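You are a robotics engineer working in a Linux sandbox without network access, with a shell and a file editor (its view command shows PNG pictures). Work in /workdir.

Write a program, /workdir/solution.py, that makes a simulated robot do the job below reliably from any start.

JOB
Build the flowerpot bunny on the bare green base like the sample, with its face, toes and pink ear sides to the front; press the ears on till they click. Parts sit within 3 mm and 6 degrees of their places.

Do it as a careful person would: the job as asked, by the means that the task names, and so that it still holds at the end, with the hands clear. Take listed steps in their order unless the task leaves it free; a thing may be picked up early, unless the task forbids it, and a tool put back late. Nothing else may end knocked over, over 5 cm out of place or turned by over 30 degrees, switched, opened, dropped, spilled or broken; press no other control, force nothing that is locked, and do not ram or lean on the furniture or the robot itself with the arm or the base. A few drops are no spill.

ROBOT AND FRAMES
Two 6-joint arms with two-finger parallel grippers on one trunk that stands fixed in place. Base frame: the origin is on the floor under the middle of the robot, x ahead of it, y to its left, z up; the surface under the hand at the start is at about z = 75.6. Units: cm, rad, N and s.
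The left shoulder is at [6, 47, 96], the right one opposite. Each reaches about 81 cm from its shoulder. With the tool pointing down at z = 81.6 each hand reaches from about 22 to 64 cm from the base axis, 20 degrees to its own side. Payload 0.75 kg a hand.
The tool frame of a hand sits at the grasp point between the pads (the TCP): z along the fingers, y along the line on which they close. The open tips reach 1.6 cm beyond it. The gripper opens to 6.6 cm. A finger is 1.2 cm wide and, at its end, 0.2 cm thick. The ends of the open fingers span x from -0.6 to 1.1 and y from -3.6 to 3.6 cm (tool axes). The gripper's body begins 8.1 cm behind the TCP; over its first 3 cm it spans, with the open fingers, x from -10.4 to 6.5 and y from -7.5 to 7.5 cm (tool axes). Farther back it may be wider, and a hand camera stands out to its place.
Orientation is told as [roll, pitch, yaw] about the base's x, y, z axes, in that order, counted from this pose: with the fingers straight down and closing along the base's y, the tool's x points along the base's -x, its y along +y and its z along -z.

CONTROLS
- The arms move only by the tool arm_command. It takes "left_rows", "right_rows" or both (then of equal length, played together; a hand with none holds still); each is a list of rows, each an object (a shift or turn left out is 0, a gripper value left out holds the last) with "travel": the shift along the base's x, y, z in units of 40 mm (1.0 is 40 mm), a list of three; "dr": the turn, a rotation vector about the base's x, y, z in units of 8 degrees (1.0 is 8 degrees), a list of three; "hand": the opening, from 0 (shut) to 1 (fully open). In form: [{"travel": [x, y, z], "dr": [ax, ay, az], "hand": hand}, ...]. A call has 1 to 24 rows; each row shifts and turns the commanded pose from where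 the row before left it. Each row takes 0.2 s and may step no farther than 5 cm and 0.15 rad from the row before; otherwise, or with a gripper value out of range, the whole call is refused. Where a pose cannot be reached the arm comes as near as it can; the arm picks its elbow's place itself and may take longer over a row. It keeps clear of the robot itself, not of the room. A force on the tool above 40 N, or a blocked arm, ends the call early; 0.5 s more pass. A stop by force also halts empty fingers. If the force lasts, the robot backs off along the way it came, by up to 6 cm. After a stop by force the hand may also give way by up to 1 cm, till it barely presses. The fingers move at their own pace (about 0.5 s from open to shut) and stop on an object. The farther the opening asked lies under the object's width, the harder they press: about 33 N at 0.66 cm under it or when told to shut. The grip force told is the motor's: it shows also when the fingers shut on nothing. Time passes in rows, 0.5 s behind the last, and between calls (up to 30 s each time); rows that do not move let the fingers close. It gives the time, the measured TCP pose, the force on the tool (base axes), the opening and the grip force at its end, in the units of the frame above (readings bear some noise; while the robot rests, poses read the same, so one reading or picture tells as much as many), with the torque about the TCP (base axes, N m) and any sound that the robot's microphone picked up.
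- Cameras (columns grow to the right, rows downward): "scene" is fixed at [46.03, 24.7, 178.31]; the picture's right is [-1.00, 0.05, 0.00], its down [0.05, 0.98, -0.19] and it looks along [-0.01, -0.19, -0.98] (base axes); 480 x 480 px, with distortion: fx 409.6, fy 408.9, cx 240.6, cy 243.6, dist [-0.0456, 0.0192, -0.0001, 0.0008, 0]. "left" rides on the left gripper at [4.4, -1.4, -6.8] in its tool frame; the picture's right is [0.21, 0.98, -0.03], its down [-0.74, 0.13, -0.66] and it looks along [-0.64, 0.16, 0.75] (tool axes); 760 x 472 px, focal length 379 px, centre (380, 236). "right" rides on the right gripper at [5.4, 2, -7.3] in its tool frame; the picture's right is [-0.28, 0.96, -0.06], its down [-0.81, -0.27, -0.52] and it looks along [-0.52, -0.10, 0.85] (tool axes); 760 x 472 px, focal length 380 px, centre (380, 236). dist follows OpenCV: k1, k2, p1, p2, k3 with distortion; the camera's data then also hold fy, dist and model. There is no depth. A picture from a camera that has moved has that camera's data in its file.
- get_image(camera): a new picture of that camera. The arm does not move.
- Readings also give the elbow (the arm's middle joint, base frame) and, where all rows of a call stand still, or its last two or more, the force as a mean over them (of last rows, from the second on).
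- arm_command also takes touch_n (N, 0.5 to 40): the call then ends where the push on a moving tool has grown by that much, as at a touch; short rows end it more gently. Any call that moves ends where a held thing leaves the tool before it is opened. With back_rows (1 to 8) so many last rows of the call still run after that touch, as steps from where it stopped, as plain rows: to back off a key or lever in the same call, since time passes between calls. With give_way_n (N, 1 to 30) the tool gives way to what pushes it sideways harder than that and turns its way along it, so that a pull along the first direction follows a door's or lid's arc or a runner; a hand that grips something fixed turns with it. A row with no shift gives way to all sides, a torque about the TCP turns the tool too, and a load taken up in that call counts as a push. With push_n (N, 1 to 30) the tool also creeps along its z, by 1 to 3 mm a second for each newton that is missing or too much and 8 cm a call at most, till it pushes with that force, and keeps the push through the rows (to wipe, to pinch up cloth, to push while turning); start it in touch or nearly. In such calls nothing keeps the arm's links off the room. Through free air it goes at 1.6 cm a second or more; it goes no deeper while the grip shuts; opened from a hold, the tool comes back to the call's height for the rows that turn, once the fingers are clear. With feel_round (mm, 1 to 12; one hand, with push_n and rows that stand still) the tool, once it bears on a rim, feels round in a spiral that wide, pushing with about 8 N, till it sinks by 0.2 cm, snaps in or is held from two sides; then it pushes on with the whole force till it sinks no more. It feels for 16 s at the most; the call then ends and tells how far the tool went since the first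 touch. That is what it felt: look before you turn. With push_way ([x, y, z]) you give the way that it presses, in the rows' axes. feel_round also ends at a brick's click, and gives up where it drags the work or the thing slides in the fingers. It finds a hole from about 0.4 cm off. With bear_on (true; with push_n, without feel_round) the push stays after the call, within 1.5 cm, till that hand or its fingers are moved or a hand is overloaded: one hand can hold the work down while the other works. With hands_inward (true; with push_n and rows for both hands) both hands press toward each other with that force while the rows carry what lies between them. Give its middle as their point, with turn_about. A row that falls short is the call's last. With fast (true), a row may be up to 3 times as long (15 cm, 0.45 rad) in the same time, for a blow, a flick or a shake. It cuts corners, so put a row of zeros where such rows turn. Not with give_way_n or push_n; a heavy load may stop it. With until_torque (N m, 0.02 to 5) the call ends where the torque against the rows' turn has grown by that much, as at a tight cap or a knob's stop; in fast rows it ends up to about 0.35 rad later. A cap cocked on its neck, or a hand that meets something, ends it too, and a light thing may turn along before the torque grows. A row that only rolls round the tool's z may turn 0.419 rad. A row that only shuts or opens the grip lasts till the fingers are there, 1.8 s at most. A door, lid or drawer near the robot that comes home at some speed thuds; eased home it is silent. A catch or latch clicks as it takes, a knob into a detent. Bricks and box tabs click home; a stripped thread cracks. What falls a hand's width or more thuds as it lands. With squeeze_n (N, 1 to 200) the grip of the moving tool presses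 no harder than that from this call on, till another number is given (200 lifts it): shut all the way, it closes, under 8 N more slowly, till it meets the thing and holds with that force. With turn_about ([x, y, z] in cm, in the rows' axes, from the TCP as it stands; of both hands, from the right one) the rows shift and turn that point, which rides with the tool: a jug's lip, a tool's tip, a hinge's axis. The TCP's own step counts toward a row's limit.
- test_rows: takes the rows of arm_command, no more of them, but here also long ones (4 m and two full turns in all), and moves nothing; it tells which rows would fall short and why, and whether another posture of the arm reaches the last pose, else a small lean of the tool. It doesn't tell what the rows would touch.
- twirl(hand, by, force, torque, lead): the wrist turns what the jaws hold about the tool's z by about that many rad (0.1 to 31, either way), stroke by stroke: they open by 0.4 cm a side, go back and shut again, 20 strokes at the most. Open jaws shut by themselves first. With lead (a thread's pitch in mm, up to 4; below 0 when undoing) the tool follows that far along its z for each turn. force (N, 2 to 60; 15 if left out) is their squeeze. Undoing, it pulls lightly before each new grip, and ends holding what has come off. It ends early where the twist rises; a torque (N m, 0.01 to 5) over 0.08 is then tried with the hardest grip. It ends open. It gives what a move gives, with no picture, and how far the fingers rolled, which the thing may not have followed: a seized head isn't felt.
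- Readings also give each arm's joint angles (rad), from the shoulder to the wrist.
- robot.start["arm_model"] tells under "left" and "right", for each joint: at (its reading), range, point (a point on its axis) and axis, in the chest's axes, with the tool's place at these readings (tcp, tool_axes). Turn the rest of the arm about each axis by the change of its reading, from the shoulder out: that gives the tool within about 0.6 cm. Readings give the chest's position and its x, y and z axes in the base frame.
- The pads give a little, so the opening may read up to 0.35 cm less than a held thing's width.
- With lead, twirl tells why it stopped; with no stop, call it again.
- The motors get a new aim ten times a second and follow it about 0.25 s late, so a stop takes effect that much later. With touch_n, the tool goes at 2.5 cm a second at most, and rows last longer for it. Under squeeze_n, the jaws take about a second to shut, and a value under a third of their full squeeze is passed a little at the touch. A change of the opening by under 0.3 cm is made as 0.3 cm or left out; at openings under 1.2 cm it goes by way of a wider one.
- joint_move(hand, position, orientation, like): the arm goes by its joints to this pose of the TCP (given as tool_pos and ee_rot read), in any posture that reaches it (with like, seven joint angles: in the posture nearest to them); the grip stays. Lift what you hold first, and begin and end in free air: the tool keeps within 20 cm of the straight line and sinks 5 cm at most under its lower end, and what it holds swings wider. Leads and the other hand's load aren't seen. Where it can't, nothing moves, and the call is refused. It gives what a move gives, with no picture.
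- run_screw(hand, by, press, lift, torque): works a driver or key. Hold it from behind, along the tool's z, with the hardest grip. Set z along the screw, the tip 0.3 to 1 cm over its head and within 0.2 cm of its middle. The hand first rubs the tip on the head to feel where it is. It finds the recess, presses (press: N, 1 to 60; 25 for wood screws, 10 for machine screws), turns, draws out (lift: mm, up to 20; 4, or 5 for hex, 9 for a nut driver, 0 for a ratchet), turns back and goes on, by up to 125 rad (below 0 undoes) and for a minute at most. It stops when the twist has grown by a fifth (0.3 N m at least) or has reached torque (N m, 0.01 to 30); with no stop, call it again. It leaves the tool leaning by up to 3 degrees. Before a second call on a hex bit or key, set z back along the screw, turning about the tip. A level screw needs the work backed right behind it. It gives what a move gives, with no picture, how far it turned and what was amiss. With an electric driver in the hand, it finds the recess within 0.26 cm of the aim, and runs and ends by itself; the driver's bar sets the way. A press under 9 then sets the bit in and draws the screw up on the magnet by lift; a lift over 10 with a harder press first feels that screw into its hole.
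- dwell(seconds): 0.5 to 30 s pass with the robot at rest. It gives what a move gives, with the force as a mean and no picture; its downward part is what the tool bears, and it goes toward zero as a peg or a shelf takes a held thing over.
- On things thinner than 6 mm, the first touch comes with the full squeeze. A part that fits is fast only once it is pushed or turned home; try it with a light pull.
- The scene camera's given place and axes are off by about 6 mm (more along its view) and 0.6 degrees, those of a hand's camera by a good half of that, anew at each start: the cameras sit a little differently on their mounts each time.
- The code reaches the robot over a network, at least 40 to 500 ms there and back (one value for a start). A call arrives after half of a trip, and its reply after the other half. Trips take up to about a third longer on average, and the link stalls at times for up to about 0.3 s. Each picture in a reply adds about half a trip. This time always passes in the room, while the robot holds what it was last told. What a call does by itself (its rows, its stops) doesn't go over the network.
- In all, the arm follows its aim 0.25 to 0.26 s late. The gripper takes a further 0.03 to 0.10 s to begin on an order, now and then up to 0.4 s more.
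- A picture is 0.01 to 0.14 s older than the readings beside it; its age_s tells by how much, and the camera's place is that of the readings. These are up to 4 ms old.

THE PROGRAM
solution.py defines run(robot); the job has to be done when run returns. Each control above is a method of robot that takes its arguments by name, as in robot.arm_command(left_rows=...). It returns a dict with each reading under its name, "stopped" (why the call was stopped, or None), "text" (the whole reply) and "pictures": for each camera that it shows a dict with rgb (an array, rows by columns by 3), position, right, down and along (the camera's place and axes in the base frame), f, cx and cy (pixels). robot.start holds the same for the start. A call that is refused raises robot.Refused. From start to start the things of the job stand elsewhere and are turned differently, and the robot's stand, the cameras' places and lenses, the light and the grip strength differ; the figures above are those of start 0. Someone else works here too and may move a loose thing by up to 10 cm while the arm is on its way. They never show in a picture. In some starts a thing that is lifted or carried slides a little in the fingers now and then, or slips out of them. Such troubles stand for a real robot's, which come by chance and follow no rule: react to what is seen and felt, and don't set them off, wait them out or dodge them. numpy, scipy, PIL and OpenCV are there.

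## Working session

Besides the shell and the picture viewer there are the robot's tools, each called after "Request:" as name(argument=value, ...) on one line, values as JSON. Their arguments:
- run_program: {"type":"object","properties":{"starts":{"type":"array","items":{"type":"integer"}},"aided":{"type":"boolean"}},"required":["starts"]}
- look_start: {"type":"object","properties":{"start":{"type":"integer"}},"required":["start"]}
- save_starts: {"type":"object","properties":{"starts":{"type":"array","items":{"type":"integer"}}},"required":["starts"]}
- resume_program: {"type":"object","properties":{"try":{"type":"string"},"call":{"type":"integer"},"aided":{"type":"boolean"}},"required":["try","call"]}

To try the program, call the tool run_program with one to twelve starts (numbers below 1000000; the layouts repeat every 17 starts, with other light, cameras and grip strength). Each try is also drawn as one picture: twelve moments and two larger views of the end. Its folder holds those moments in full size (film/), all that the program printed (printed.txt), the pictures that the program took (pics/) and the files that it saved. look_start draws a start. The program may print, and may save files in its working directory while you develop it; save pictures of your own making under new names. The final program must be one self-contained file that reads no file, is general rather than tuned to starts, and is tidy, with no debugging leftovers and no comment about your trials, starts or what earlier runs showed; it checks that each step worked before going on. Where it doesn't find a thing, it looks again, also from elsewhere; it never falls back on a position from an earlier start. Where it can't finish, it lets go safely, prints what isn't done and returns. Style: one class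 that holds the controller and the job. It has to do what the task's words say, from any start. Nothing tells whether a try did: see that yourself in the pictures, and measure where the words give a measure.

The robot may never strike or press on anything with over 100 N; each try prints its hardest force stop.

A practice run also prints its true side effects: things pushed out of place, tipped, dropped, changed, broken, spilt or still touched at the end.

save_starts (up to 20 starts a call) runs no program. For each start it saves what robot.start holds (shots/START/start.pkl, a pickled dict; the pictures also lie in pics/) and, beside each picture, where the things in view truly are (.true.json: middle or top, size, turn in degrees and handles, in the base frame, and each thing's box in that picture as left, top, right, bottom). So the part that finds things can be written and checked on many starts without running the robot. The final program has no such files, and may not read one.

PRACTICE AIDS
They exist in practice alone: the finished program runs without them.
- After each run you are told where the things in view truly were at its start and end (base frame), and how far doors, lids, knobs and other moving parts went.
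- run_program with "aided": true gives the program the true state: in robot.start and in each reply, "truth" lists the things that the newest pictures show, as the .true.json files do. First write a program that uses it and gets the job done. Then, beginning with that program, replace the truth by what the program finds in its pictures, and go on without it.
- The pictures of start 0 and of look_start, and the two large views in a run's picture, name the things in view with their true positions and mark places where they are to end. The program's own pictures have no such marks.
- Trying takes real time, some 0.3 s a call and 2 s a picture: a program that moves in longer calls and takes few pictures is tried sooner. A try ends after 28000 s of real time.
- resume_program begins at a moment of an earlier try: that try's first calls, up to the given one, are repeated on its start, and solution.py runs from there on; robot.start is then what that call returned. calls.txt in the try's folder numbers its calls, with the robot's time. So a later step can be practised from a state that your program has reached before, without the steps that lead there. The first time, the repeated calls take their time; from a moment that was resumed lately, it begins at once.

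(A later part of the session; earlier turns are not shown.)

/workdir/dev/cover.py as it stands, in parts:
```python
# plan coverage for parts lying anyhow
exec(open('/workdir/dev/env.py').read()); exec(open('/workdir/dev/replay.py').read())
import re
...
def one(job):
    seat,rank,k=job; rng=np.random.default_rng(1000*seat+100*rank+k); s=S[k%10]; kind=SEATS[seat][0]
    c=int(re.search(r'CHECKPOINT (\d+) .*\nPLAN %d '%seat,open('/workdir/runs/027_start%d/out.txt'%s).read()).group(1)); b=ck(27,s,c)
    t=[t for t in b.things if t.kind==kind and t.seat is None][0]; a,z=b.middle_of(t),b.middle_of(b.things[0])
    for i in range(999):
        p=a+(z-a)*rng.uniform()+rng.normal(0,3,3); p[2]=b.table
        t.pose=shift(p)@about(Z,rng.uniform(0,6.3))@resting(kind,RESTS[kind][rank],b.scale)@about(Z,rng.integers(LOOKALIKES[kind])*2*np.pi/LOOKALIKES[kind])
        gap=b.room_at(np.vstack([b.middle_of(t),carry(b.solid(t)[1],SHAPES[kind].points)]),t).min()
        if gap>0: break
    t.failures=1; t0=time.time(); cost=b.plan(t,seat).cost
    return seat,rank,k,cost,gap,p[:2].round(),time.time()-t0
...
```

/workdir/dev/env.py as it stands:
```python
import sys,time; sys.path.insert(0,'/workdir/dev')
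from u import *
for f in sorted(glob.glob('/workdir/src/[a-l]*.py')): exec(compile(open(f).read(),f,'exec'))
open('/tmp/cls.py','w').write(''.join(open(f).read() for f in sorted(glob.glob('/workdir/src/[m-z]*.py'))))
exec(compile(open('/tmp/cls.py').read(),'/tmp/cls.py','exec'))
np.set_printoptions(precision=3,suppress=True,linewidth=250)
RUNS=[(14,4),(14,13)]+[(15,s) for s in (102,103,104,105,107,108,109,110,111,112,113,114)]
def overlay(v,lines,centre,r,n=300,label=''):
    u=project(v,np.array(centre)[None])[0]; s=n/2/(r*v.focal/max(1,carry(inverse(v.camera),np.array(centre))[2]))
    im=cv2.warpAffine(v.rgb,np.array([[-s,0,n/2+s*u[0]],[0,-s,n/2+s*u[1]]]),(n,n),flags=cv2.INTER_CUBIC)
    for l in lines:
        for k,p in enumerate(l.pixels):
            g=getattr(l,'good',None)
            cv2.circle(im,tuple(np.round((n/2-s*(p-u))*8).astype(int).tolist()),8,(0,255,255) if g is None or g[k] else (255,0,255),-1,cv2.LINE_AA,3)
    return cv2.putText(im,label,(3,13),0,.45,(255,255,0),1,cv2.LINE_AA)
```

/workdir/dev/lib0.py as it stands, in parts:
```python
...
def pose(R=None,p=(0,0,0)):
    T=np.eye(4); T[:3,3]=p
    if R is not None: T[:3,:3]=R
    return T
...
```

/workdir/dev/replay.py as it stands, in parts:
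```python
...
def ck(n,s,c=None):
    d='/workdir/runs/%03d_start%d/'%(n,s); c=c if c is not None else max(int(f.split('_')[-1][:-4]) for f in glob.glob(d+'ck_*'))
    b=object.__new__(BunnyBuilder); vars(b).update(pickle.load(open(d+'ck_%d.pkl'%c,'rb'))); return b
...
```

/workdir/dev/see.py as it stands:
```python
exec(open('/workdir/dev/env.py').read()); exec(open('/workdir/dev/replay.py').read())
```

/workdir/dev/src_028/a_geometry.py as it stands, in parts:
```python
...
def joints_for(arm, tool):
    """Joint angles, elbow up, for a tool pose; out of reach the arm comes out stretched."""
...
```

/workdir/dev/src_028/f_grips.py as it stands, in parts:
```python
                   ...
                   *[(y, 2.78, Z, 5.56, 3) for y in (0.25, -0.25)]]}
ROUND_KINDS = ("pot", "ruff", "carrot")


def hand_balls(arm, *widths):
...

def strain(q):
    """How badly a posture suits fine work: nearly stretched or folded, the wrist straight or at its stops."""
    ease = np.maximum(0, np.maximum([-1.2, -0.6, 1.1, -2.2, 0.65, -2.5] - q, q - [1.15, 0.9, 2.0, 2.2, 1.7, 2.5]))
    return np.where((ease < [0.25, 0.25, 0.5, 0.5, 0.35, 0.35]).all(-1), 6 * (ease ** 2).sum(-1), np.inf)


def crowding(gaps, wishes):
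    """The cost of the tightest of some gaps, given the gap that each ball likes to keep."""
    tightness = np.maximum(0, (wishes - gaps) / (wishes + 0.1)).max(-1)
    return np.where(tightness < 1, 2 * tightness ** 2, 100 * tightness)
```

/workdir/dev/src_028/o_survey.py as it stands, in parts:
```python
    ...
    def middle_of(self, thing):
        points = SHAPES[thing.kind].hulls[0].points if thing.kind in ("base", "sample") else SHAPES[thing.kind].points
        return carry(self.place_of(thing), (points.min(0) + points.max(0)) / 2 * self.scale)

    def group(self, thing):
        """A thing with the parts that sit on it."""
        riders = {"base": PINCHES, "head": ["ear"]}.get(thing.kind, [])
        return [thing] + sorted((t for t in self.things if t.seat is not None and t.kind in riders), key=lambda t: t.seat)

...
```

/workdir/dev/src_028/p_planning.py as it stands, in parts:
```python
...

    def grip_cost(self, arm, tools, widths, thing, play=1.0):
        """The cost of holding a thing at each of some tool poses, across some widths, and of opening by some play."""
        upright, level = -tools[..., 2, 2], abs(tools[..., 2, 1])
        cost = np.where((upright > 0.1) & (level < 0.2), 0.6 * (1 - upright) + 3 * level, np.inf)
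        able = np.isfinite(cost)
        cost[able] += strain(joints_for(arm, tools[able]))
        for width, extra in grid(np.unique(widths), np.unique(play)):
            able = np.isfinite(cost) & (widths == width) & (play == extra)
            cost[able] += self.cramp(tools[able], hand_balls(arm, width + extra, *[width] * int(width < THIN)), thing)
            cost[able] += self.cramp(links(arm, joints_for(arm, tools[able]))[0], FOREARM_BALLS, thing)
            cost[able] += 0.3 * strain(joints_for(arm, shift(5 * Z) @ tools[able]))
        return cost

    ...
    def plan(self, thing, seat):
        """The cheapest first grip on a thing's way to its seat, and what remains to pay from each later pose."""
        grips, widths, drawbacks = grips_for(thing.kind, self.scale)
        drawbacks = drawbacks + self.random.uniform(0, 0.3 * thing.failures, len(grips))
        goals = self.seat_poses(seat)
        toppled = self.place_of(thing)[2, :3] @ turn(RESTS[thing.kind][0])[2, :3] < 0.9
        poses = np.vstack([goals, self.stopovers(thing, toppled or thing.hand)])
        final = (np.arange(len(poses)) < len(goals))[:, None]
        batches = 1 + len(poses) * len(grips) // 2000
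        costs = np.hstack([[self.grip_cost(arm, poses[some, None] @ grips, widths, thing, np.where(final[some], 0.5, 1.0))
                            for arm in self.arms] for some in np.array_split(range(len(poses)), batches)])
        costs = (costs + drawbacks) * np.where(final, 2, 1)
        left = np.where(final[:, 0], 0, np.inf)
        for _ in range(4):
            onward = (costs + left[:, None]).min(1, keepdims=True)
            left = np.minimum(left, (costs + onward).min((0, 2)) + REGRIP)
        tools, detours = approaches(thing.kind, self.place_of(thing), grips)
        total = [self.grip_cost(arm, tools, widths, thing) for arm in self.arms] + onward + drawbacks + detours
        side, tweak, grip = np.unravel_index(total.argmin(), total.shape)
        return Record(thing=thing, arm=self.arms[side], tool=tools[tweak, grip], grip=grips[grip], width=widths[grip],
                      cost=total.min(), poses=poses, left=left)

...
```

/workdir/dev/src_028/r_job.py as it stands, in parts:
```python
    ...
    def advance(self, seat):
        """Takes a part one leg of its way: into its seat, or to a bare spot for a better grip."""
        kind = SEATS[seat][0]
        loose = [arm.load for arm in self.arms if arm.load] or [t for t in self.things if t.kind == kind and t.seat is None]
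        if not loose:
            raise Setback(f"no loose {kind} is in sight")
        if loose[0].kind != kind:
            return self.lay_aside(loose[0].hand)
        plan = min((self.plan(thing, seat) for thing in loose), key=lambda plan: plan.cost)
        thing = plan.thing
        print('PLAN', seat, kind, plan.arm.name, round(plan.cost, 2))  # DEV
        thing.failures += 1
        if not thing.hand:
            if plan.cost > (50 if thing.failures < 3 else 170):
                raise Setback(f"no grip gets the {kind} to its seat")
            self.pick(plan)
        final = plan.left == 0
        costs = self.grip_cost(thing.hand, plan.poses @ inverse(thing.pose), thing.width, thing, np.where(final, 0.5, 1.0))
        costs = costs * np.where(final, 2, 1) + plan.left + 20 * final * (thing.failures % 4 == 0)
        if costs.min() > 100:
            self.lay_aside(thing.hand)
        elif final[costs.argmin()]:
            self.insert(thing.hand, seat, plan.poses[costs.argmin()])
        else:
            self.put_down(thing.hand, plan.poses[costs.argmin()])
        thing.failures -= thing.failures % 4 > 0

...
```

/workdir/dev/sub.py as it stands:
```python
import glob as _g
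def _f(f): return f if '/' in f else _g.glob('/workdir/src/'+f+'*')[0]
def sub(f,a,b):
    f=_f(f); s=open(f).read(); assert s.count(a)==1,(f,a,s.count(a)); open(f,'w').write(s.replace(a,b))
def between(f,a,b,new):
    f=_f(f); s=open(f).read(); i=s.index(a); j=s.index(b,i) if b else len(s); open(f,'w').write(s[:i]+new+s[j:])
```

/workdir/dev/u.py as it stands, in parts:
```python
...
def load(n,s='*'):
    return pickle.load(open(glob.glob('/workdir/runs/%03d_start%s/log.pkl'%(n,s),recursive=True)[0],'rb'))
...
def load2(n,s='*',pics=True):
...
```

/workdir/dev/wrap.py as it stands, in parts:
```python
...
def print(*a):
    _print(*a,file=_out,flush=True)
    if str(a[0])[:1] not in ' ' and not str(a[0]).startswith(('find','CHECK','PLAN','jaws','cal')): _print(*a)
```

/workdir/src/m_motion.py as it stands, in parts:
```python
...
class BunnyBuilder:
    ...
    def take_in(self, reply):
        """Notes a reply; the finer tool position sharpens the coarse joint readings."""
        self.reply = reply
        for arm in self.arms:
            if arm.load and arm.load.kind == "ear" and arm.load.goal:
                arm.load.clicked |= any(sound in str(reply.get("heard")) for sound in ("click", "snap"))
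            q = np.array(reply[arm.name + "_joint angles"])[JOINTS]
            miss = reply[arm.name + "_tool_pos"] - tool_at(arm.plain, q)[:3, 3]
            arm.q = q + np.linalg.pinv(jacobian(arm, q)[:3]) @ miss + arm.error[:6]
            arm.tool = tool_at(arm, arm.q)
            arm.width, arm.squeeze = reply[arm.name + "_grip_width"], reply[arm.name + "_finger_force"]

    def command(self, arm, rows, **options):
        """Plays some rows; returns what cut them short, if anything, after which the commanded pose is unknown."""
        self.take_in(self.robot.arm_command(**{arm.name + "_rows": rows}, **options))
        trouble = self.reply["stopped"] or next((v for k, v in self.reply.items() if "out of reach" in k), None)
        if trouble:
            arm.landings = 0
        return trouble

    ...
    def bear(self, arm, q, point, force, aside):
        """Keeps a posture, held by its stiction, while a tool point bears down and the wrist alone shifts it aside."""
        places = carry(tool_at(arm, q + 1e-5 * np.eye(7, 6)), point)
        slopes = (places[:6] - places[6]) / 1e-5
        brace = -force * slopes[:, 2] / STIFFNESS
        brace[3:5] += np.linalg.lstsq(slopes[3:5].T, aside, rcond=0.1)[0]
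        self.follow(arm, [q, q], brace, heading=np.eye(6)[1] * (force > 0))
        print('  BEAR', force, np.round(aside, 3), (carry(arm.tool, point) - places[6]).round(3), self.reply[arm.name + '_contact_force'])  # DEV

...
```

```bash
cd /workdir && sort -k3 -n /tmp/mon.txt | tail -1; for s in 156 157 165; do echo == $s; grep -v "^find\|review\|  sits\|travel\|viewpoint\|front\|creep" runs/028_start$s/out.txt | grep -B9 "pot is not where it should" | cut -c1-130 | head -24; done; echo == 159; grep -B4 "base is not where" runs/028_start159/out.txt | cut -c1-130; python3 - <<'EOF'
import pickle
L=pickle.load(open('/workdir/runs/028_start155/log.pkl','rb'))
print([j['range'] for j in L[0][2]['arm_model']['left']['joints']])
for i,(n,kw,r) in enumerate(L):
    if r.get('stopped'): print(i,{k:(len(v),[x['hand'] for x in v if 'hand' in x]) if isinstance(v,list) else v for k,v in kw.items()},r['stopped'][:80])
EOF
```

```text
Mem:            3984        2656        1028          13         541        1328
== 156
Setback: the right arm was held up: let go for a test
CHECKPOINT 239 t 457.6
CHECKPOINT 266 t 509.4
PLAN 3 pot right 1.98
  268 confirm base support [0.33] all 0.38 moved [-0.03  0.02 -0.01] [ 0.8  0.8 -1. ]
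  270 held pot support [0.12] all 0.12 moved [0.09 0.55 0.42] [-10.9   6.1  -0.2]
  273 held pot support [0.11, 0.1] all 0.11 moved [ 0.31 -0.    0.18] [ 1.3  4.3 -1.9]
  273 sight pot support [0.11, 0.06] all 0.28 moved [-0.09 -0.04  0.03] [ 0.5 -3.3 -0.3]
  offset [-0.08  0.1   9.45] [-0.26  0.17  9.19] [-3.  -0.7  1. ]
Setback: the pot is not where it should be
CHECKPOINT 273 t 525.2
  released head 6.61
CHECKPOINT 303 t 586.8
PLAN 3 pot right 2.45
  305 confirm base support [0.56] all 0.55 moved [ 0.   -0.01 -0.04] [-0.3 -0.1  0.2]
  307 held pot support [0.12] all 0.12 moved [ 0.01  0.01 -0.03] [-0.3  0.3  0.1]
  310 held pot support [0.14, 0.1] all 0.13 moved [0.11 0.   0.11] [-0.8  3.4 -0.7]
  310 sight pot support [0.13, 0.09] all 0.28 moved [ 0.09 -0.02  0.07] [-0.1  2.3 -0.6]
  offset [-0.03 -0.01  9.58] [0.03 0.39 9.14] [-5.9  0.5  1. ]
Setback: the pot is not where it should be
== 157
CHECKPOINT 264 t 464.6
  released paw 6.6
CHECKPOINT 297 t 520.9
PLAN 3 pot right 1.3
  300 confirm base support [0.31] all 0.49 moved [-0.01  0.07  0.01] [0.1 0.4 0.4]
  302 held pot support [0.05] all 0.05 moved [-0.03 -0.03  0.06] [ 0.6 -0.2 -0.4]
  305 held pot support [0.04, 0.06] all 0.04 moved [-0.02  0.02  0.03] [-0.4 -0.7  0.3]
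  305 sight pot support [0.04, 0.09] all 0.29 moved [-0.27  0.05  0.05] [-0.1 -3.2  0.2]
  offset [ 0.04 -0.09  9.29] [-0.05 -0.18  9.46] [ 1.7 -3.3 -0.4]
Setback: the pot is not where it should be
CHECKPOINT 305 t 536.0
  released paw 6.6
CHECKPOINT 338 t 596.0
PLAN 3 pot right 1.76
  341 confirm base support [0.57] all 0.60 moved [-0.    0.06  0.04] [0.1 0.  0.2]
  343 held pot support [0.05] all 0.05 moved [ 0.07  0.   -0.01] [ 0.1  1.4 -0.1]
  346 held pot support [0.05, 0.07] all 0.06 moved [ 0.01 -0.02  0.06] [ 0.7  0.5 -0.3]
  346 sight pot support [0.05, 0.05] all 0.29 moved [-0.    0.06  0.03] [-0.6  0.1  0.1]
  offset [0.04 0.08 9.36] [0.07 0.14 9.38] [-0.3  0.8 -0.2]
Setback: the pot is not where it should be
== 165
CHECKPOINT 373 t 669.2
FOUND base 0.33 [51.2 11.7 77.3] [-0.   -0.01  1.  ]
CHECKPOINT 398 t 715.7
PLAN 3 pot left 0.38
  401 confirm base support [0.48] all 0.53 moved [-0.01 -0.06 -0.02] [ 0.5 -0.2 -0.4]
  403 held pot support [0.07] all 0.07 moved [0.13 0.11 0.15] [-0.6  0.3 -0.3]
  406 held pot support [0.07, 0.06] all 0.07 moved [-0.    0.    0.04] [ 0.   0.2 -0. ]
  406 sight pot support [0.08, 0.06] all 0.26 moved [0.22 0.01 0.13] [-0.3  3.2  0.9]
  offset [ 0.01 -0.13  9.4 ] [ 0.03 -0.15  9.33] [-0.3 -3.3  0.1]
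Setback: the pot is not where it should be
--
Setback: something is in the left hand's way
CHECKPOINT 442 t 811.5
CHECKPOINT 471 t 855.9
PLAN 3 pot left 1.63
  474 confirm base support [0.61] all 0.56 moved [ 0.   -0.03 -0.02] [-0.2  0.4  0. ]
  477 held pot support [0.08] all 0.08 moved [-0.01 -0.04  0.  ] [ 1.  -0.2  0.6]
  482 held pot support [0.11, 0.11] all 0.11 moved [0.08 0.07 0.14] [-0.2  4.   0.3]
  482 sight pot support [0.11, 0.06] all 0.32 moved [-0.05 -0.02  0.11] [ 0.5  0.3 -0.2]
  offset [-0.16  0.08  8.93] [-0.27 -0.01  8.6 ] [ 0.3 -4.  -0.2]
Setback: the pot is not where it should be
CHECKPOINT 482 t 882.4
  released ear 6.57
CHECKPOINT 515 t 941.2
== 159
  813 held head support [0.71] all 0.71 moved [-0.04 -0.01  0.01] [-0.  -0.3  0. ]
  viewpoint 1.41 dist 30 dip 64 front -0.68
  travel left cost 3.7 5 [0.41 0.91 1.12 1.61 1.32 1.47]
  816 confirm base support [0.17] all 0.40 moved [-0.01  0.05  0.  ] [-0.2  0.3  0.3]
Setback: the base is not where it wasTraceback (most recent call last):
  File "<stdin>", line 3, in <module>
KeyError: 'joints'
```

```bash
cd /workdir && R=7 N=260 C=5 python3 dev/see.py "[(28,156,[270,273]),(28,157,[302,305]),(28,165,[403,406]),(28,159,[816])]"; python3 - <<'EOF'
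import pickle
L=pickle.load(open('/workdir/runs/028_start155/log.pkl','rb'))
print(L[0][2]['arm_model']['left']['range'])
for i,(n,kw,r) in enumerate(L):
    if r.get('stopped'): print(i,{k:(len(v),[x['hand'] for x in v if 'hand' in x]) if isinstance(v,list) else v for k,v in kw.items()},r['stopped'][:80])
EOF
```

```text
[[-3.05433, 3.05433], [-1.81514, 1.22173], [0.0, 0.0], [0.03491, 3.10669], [-3.05433, 3.05433], [-1.8326, 2.19911], [-3.05433, 3.05433]]
137 {'left_rows': (2, [0.41818181818181815])} stopped in row 1 (left hand): the force on the tool passed its limit at 40 N (th
```

View /workdir/v/a.png

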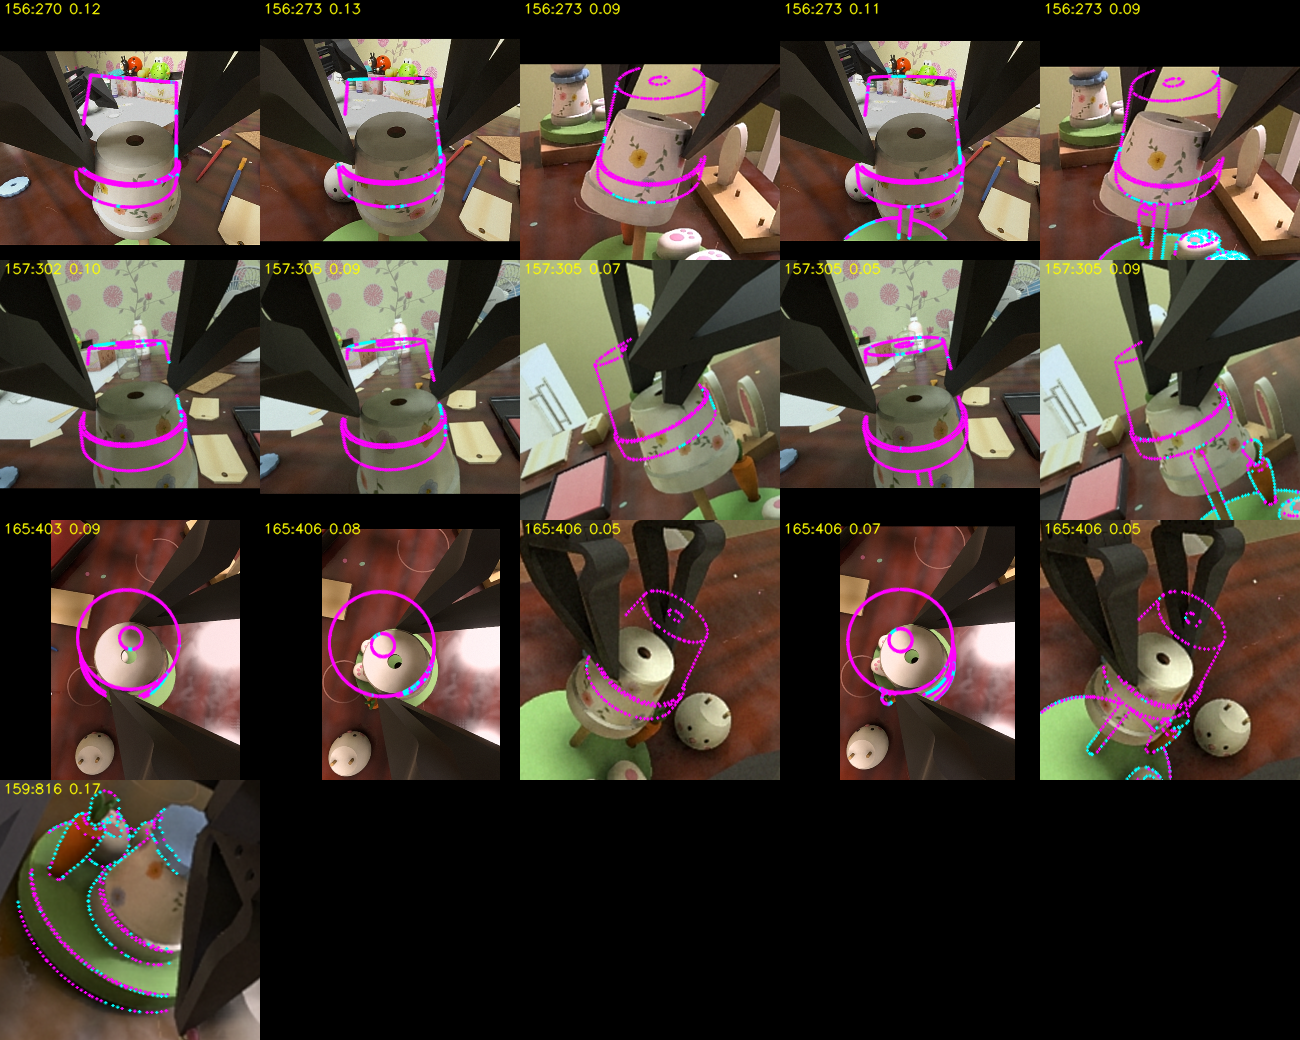

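```bash
cd /workdir && cat > /tmp/l.py <<'EOF'
exec(open('/workdir/dev/env.py').read()); exec(open('/workdir/dev/replay.py').read())
import re
for n,s,c in ((28,155,137),(26,142,152)):
    L=load2(n,s,False); side='left' if 'left_rows' in L[c][1] else 'right'
    for j in range(c-3,c+3):
        k,kw,r=L[j]
        if k!='arm_command': continue
        R=kw.get(side+'_rows',[])
        print(s,j,len(R),(4*np.sum([x.get('travel',[0,0,0]) for x in R],0)).round(2),bool(r.get('stopped')),r['time'],[r.get(side+b) for b in ('_contact_force','_tool_pos','_ee_rot','_grip_width','_finger_force')])
# all releases of second paws: closing line against the base, width
for d in sorted(glob.glob('runs/02[678]_*/log.pkl')):
    n,s=map(int,re.findall(r'\d+',d)); o=open(d.replace('log.pkl','out.txt')).read()
    m=re.findall(r'width (\S+) \S+\n(?:(?!  width).*\n)*?  home (\[.*?\]).*\n  released paw (\S+)',o)
    print(n,s,[(a,c) for a,b,c in m],end='; ')
EOF
python3 /tmp/l.py; grep -n -A22 "PLAN 1 paw" runs/028_start155/out.txt | tail -12| cut -c1-140
```

```text
155 134 21 [-0.08 -0.68  0.81] False 268.1 [[8.0, -7.3, -2.7], [44.63, 3.67, 80.26], [0.005, -0.194, -0.269], 2.26, 18.1]
155 135 21 [ 0.38  0.31 -0.43] False 273.1 [[6.3, -8.7, -0.3], [44.64, 3.6, 80.11], [0.0, -0.196, -0.276], 2.26, 17.9]
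155 136 2 [-0.11 -0.18 -0.32] False 274.3 [[-3.9, 4.7, 0.1], [44.61, 3.6, 80.11], [0.0, -0.194, -0.278], 2.26, 17.9]
155 137 2 [0 0 0] True 275.3 [[-1.8, 2.3, 1.6], [44.76, 3.67, 80.44], [-0.002, -0.192, -0.277], 2.76, 0.0]
155 138 2 [0 0 0] False 276.5 [[-3.0, 2.9, 1.5], [44.76, 3.67, 80.44], [-0.002, -0.192, -0.277], 2.76, 0.1]
155 139 4 [ 0.54 -0.63  6.52] False 278.1 [[-0.3, 0.9, -4.4], [45.2, 3.25, 85.36], [-0.014, -0.214, -0.265], 2.76, 0.0]
142 149 1 [0.42 0.3  0.2 ] False 307.9 [[-4.3, -5.9, 1.8], [43.98, -15.26, 79.83], [-0.051, 0.039, 1.88], 2.32, 18.9]
142 150 21 [ 0.17 -0.38 -0.05] False 312.9 [[5.3, 6.0, -2.2], [43.89, -15.22, 78.92], [-0.046, 0.042, 1.88], 2.32, 18.8]
142 151 21 [-0.24  0.45 -1.43] False 317.9 [[-9.3, -7.5, 7.4], [43.95, -15.25, 78.77], [-0.049, 0.039, 1.88], 2.36, 19.1]
142 152 2 [0 0 0] True 318.9 [[4.4, 3.3, -2.2], [43.92, -15.15, 78.51], [-0.049, 0.037, 1.876], 2.84, 0.2]
142 153 2 [0 0 0] False 320.1 [[-0.6, 0.0, -1.5], [43.76, -15.27, 78.53], [-0.042, 0.04, 1.876], 2.84, 0.0]
142 154 4 [0.61 0.78 5.79] False 321.7 [[0.7, 1.0, -3.3], [44.37, -14.71, 83.31], [-0.073, 0.028, 1.871], 2.84, 0.0]
26 130 [('2.32', '3.72'), ('2.32', '2.81')]; 26 133 [('2.26', '3.66'), ('3.29', '4.66')]; 26 135 [('2.23', '3.61'), ('2.23', '2.73')]; 26 137 [('2.29', '3.68'), ('2.29', '2.78')]; 26 139 [('2.31', '3.71'), ('3.37', '4.77')]; 26 140 [('2.23', '3.64'), ('2.23', '2.75')]; 26 141 [('2.17', '3.58'), ('2.17', '2.68')]; 26 142 [('2.32', '3.72'), ('2.32', '2.84')]; 26 144 [('2.24', '3.64'), ('2.23', '2.74')]; 26 151 [('2.31', '3.66'), ('2.28', '2.79')]; 27 132 [('3.46', '4.12'), ('3.46', '4.85')]; 27 138 [('2.25', '3.65'), ('2.25', '2.75')]; 27 146 [('2.31', '3.71'), ('2.31', '3.03')]; 27 147 [('2.31', '3.72'), ('3.36', '4.77')]; 27 148 [('3.25', '4.64'),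 ('2.23', '2.73')]; 27 149 [('3.46', '4.42'), ('3.46', '4.85')]; 27 150 [('2.26', '3.66'), ('3.28', '4.64')]; 27 152 [('2.22', '3.62'), ('3.23', '4.62')]; 27 153 [('2.2', '3.6'), ('3.18', '4.58')]; 27 154 [('2.28', '3.69'), ('2.28', '2.79')]; 27 158 [('2.18', '3.57'), ('2.18', '2.69')]; 28 145 [('2.16', '3.56'), ('3.14', '4.54')]; 28 150 [('2.26', '3.66'), ('3.28', '4.68')]; 28 155 [('2.26', '3.66'), ('2.26', '2.76')]; 28 156 [('2.31', '3.71'), ('3.36', '4.76')]; 28 157 [('2.24', '3.62'), ('2.24', '2.72')]; 28 159 [('2.35', '3.74'), ('2.35', '2.86')]; 28 160 [('2.28', '3.68'), ('2.28', '2.98')]; 28 161 [('2.23', '3.65'), ('2.23', '2.74')]; 28 163 [('2.31', '3.73'), ('2.31', '2.81')]; 28 164 [('2.32', '3.73'), ('3.38', '4.78')]; 28 165 [('3.25', '4.65'), ('2.23', '2.73')]; 28 168 [('2.3', '3.68'), ('2.3', '2.78')]; 74-  viewpoint 2.51 dist 30 dip 57 front 0.00
75-  travel right cost 0.8 4 [0.38 0.74 1.4  1.49 0.88 1.78]
76-  124 confirm base support [0.6] all 0.58 moved [ 0.06 -0.07 -0.03] [ 0.7  0.5 -0.3]
77-  front 0 0
78-  travel left cost 0.4 2 [ 0.87  0.83  1.03 -0.1   1.15  0.59]
79-  126 held paw support [0.56] all 0.56 moved [-0.01  0.01  0.01] [ 0.  -0.2  0.1]
80-  creep 1 0.17
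81-  129 held paw support [0.57, 0.53] all 0.59 moved [0. 0. 0.] [ 0.2  0.  -0.1]
82-  129 sight paw support [0.56, 0.38] all 0.54 moved [ 0.01 -0.   -0.02] [ 0.1  0.1 -0. ]
83-  offset [-0.14 -0.07  2.11] [-0.06 -0.1   2.13] [ 0.3  0.2 -0.8]
84-  front 2.0 0.2
85-  creep 1 0.1
```

```bash
cd /workdir && cat > /tmp/e8.py <<'EOF'
exec(open('/workdir/dev/sub.py').read())
# full opening play everywhere?
sub('p_','self.grip_cost(arm, poses[some, None] @ grips, widths, thing, np.where(final[some], 0.5, 1.0))','self.grip_cost(arm, poses[some, None] @ grips, widths, thing, final[some])')
sub('r_','thing.width, thing, np.where(final, 0.5, 1.0))','thing.width, thing, final)')
between('p_','    def grip_cost','        able = np.isfinite(cost)\n','''    def grip_cost(self, arm, tools, widths, thing, final=False):
        """The cost of holding a thing across some widths at some tool poses, which may be final, and of letting go."""
        upright, slant = -tools[..., 2, 2], abs(tools[..., 2, 1])
        play = np.where(final & (thing.kind != "paw"), 0.5, 1.0)
        cost = 0.6 * (1 - upright) + 3 * slant + LAST_RESORT * (slant > 0.2)
        cost = np.where((upright > 0.1) & (slant < 0.28), cost, np.inf)
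''')
between('f_','def strain(q)','def crowding','''def strain(q):
    """How badly a posture suits fine work: nearly stretched or folded, the wrist straight or at its stops."""
    excess = np.maximum(0, np.maximum([-1.2, -0.6, 1.1, -2.2, 0.65, -2.5] - q, q - [1.15, 0.9, 2.0, 2.2, 1.7, 2.5]))
    cost = 6 * (excess ** 2).sum(-1) + LAST_RESORT * (excess > [0.25, 0.25, 0.5, 0.5, 0.35, 0.35]).any(-1)
    return np.where((excess < [0.35, 0.3, 0.72, 0.7, 0.45, 0.45]).all(-1), cost, np.inf)


''')
sub('f_','ROUND_KINDS = ("pot", "ruff", "carrot")\n','ROUND_KINDS = ("pot", "ruff", "carrot")\nLAST_RESORT = 15  # the cost of a grip or posture that is taken only where there is no other\n')
EOF
python3 /tmp/e8.py; cat > /tmp/p.py <<'EOF'
exec(open('/workdir/dev/env.py').read()); exec(open('/workdir/dev/replay.py').read())
import re
for d in sorted(glob.glob('runs/02[678]_*/log.pkl')):
    n,s=map(int,re.findall(r'\d+',d)); o=open(d.replace('log.pkl','out.txt')).read(); out=[]
    for seat in (0,1):
        m=re.search(r'CHECKPOINT (\d+) .*\nPLAN %d \S+ \S+ (\S+)'%seat,o); b=ck(n,s,int(m.group(1)))
        p=min((b.plan(t,seat) for t in b.things if t.kind=='paw' and t.seat is None),key=lambda p:p.cost); out.append('%s>%.1f/%.1f'%(m.group(2),p.cost,p.width))
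    print(s,*out,end=' | ')
for s,k,seat in ((168,'pot',3),(157,'head',5),(163,'head',5)):
    b=ck(28,s); t=[t for t in b.things if t.kind==k][0]; p=b.plan(t,seat); print('\n',s,b.middle_of(t),t.pose[:3,2],p.cost,joints_for(p.arm,p.tool))
EOF
OMP_NUM_THREADS=1 python3 /tmp/p.py
```

```text
130 0.91>0.9/2.3 1.5>2.6/2.3 | 133 0.16>0.2/2.3 1.02>1.0/3.3 | 135 0.03>0.0/2.2 0.64>1.1/3.2 | 137 0.61>0.6/2.3 2.86>3.3/3.3 | 139 0.05>0.1/2.3 1.48>1.5/3.4 | 140 0.47>0.5/2.2 8.15>47.8/3.3 | 141 0.44>0.4/2.2 5.83>7.8/2.2 | 142 0.08>0.1/2.4 2.89>3.4/3.4 | 144 1.19>1.2/2.2 5.09>6.1/2.2 | 151 1.66>1.7/2.3 3.86>4.2/2.3 | 132 5.01>5.9/3.5 1.3>1.3/3.5 | 138 0.11>0.1/2.3 0.79>2.5/2.3 | 146 2.78>2.8/2.3 6.41>21.6/2.3 | 147 0.86>0.9/2.3 1.05>1.1/3.4 | 148 1.11>1.1/3.3 7.87>237.5/3.3 | 149 4.93>5.8/3.5 1.28>1.3/3.5 | 150 0.19>0.2/2.3 1.03>1.0/3.3 | 152 0.05>0.0/2.2 1.13>1.1/3.2 | 153 0.26>0.3/2.2 3.39>3.4/2.2 | 154 0.6>0.6/2.3 1.47>3.5/2.3 | 158 0.36>0.4/2.2 5.97>7.7/2.2 | 145 1.61>1.6/2.2 1.37>1.4/3.2 | 150 0.19>0.2/2.3 1.02>1.0/3.3 | 155 0.13>0.1/2.3 0.69>2.5/2.3 | 156 0.07>0.1/2.3 1.5>1.5/3.4 | 157 0.46>0.5/2.2 7.9>47.3/3.3 | 159 0.17>0.2/2.4 3.11>3.9/3.4 | 160 0.05>0.0/2.3 4.37>8.7/2.3 | 161 1.19>1.2/2.2 4.75>6.0/2.2 | 163 2.14>2.1/2.3 5.29>10.7/2.3 | 164 0.92>0.9/2.3 1.04>1.0/3.4 | 165 1.09>1.1/3.3 7.52>221.0/3.3 | 168 1.61>1.6/2.3 3.94>4.1/2.3 | 
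 168 [54.051 12.196 79.522] [ 0.6    0.768 -0.224] 28.677200493506096 [0.397 1.05  0.916 0.84  1.261 0.956]

 157 [67.296  5.749 77.731] [-0.712 -0.663  0.231] inf [ 0.337  1.582  0.337  1.641  2.099 -2.787]

 163 [65.07  -5.414 78.486] [-0.672  0.706  0.224] inf [ 0.745  1.525  0.337 -0.795  3.051  2.663]
```

```bash
cd /workdir && wc -l src/*.py && ls dev runs | tail -60 && cat src/f_grips.py
```

```text
   143 src/a_geometry.py
   135 src/c_calibration.py
   101 src/d_models.py
   228 src/e_vision.py
    72 src/f_grips.py
   142 src/m_motion.py
   106 src/n_seeing.py
   290 src/o_survey.py
   167 src/p_planning.py
   449 src/r_job.py
  1833 total
021_start119
021_start120
021_start121
021_start122
021_start123
021_start124
022_start119
022_start122
022_start125
022_start126
022_start127
022_start129
023_start119
024_start119
025_start128
025_start129
025_start130
025_start131
025_start132
025_start133
025_start134
025_start135
025_start136
025_start143
026_start130
026_start132
026_start133
026_start135
026_start137
026_start138
026_start139
026_start140
026_start141
026_start142
026_start144
026_start151
027_start132
027_start138
027_start145
027_start146
027_start147
027_start148
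027_start149
027_start150
027_start152
027_start153
027_start154
027_start158
028_start145
028_start150
028_start155
028_start156
028_start157
028_start159
028_start160
028_start161
028_start163
028_start164
028_start165
028_start168


# ---------------------------------------------------------------- grips and the room that a hand needs
# A ball is (x, y, z, radius, the gap that it likes to keep).

def finger_balls():
    depth, across = grid([0.1, 0.45, 0.85, 1.35, 2, 2.8, 3.8, 5, 6.4, 7.6], [0, 0.5, 1]).T
    radius = 0.1 + 0.16 * depth
    x = (1 - across) * (-0.1 - 0.25 * depth) + across * (0.73 + 0.07 * depth)
    return np.c_[x, 0.1 + 0.26 * depth, 1.66 - depth, radius, 0.1 + 0.17 * depth]


FINGER_BALLS = finger_balls()
PALM_BALLS = np.vstack([grid([-1.8, 1.1], np.linspace(-6, 6, 7), [-8.4], [2.0], [1.5]),
                        grid([-0.7], [0], [-12, -15, -18, -21], [3.7], [1.5]),
                        grid([-5.5, -8, -10.2], [-0.8, 0.8], [-11.3], [2.5], [1.5]),
                        grid([3.5, 5.5], [0], [-10], [1.6], [1.5])])
FOREARM_BALLS = grid([0], [0], np.arange(9, 31, 3), [3.4], [2.0])
PINCH = np.array([0.31, 0, 1.16])
LEVEL_LINES = carry(about(Z, np.radians(range(0, 180, 15))), Y)
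# Where each kind may be pinched: (y, z, the line on which the fingers close, width, drawback).
PINCHES = {"paw": [(0, 0.9, X, 2.22, 0), (0, 0.9, Y, 3.24, 0.3), (0, 0.5, Y, 3.24, 0.6), (0, 0.5, X, 2.22, 0.6)],
           "carrot": [(0.1, 3.5, X, 1.5, 0), (0.2, 0.8, X, 0.72, 1.5)],
           "pot": [(0, 0.9, X, 5.52, 0), (0, 2.4, X, 4.85, 1)],
           "ruff": [(0, 0.8, line, 4.72, 0) for line in LEVEL_LINES],
           "head": [*[(0, 1.9, line, 4.95, 0) for line in LEVEL_LINES],
                    *[(0, 1.9, unit(line + rise * Z), 4.95, 1) for line in LEVEL_LINES[::2] for rise in (0.6, -0.6)]],
           "ear": [(0, 3.2, Y, 0.92, 0), *[(y, 3.0, X, 1.73, 1.5) for y in (0.3, -0.3)],
                   *[(y, 2.78, Z, 5.56, 3) for y in (0.25, -0.25)]]}
ROUND_KINDS = ("pot", "ruff", "carrot")
LAST_RESORT = 15  # the cost of a grip or posture that is taken only where there is no other


def hand_balls(arm, *widths):
    """The balls of a hand with its fingers at each of some openings."""
    camera = np.r_[carry(nudge(arm.bracket, arm.error[6:12]), -0.9 * Z), 1.6, 1.5]
    finger = np.vstack([FINGER_BALLS + [0, min(width, OPEN) / 2, 0, 0, 0] for width in widths])
    return np.vstack([finger, finger * [1, -1, 1, 1, 1], PALM_BALLS, camera])


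def grips_for(kind, scale):
    """Tool poses in the frame of a thing, with the width and the drawback of each."""
    leans = about(Y, np.radians(np.arange(0, 360, 10)))
    poses = [shift([0, y * scale, z * scale]) @ about(unit(np.cross(Y, line)), np.arccos(line @ Y))
             @ about(Z, flip) @ leans @ shift(-PINCH) for y, z, line, _, _ in PINCHES[kind] for flip in (0, np.pi)]
    widths, drawbacks = np.repeat([pinch[3:] for pinch in PINCHES[kind]], 2 * len(leans), 0).T
    return np.vstack(poses), widths * scale, drawbacks


def approaches(kind, pose, grips):
    """Tool poses that lead to some grips on a thing, in a few variants, and the drawback of each variant.

    A hand that stands a little aside or askew pushes a slim thing into line as it shuts; the pot is alike all round.
    """
    if kind == "pot":
        return pose @ about(Z, np.radians(range(0, 180, 15)))[:, None] @ grips, 0
    aside, askew = grid([0, -0.3, 0.3], [0, -0.25, 0.25, -0.5, 0.5] if kind in ("carrot", "ear") else [0]).T
    pinches = nudge(pose @ grips @ shift(PINCH + np.outer(aside, Y))[:, None], np.outer(askew, np.eye(6)[5])[:, None])
    return pinches @ shift(-PINCH), (2 * abs(aside) + 8 * abs(askew))[:, None]


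def strain(q):
    """How badly a posture suits fine work: nearly stretched or folded, the wrist straight or at its stops."""
    excess = np.maximum(0, np.maximum([-1.2, -0.6, 1.1, -2.2, 0.65, -2.5] - q, q - [1.15, 0.9, 2.0, 2.2, 1.7, 2.5]))
    cost = 6 * (excess ** 2).sum(-1) + LAST_RESORT * (excess > [0.25, 0.25, 0.5, 0.5, 0.35, 0.35]).any(-1)
    return np.where((excess < [0.35, 0.3, 0.72, 0.7, 0.45, 0.45]).all(-1), cost, np.inf)


def crowding(gaps, wishes):
    """The cost of the tightest of some gaps, given the gap that each ball likes to keep."""
    tightness = np.maximum(0, (wishes - gaps) / (wishes + 0.1)).max(-1)
    return np.where(tightness < 1, 2 * tightness ** 2, 100 * tightness)
```

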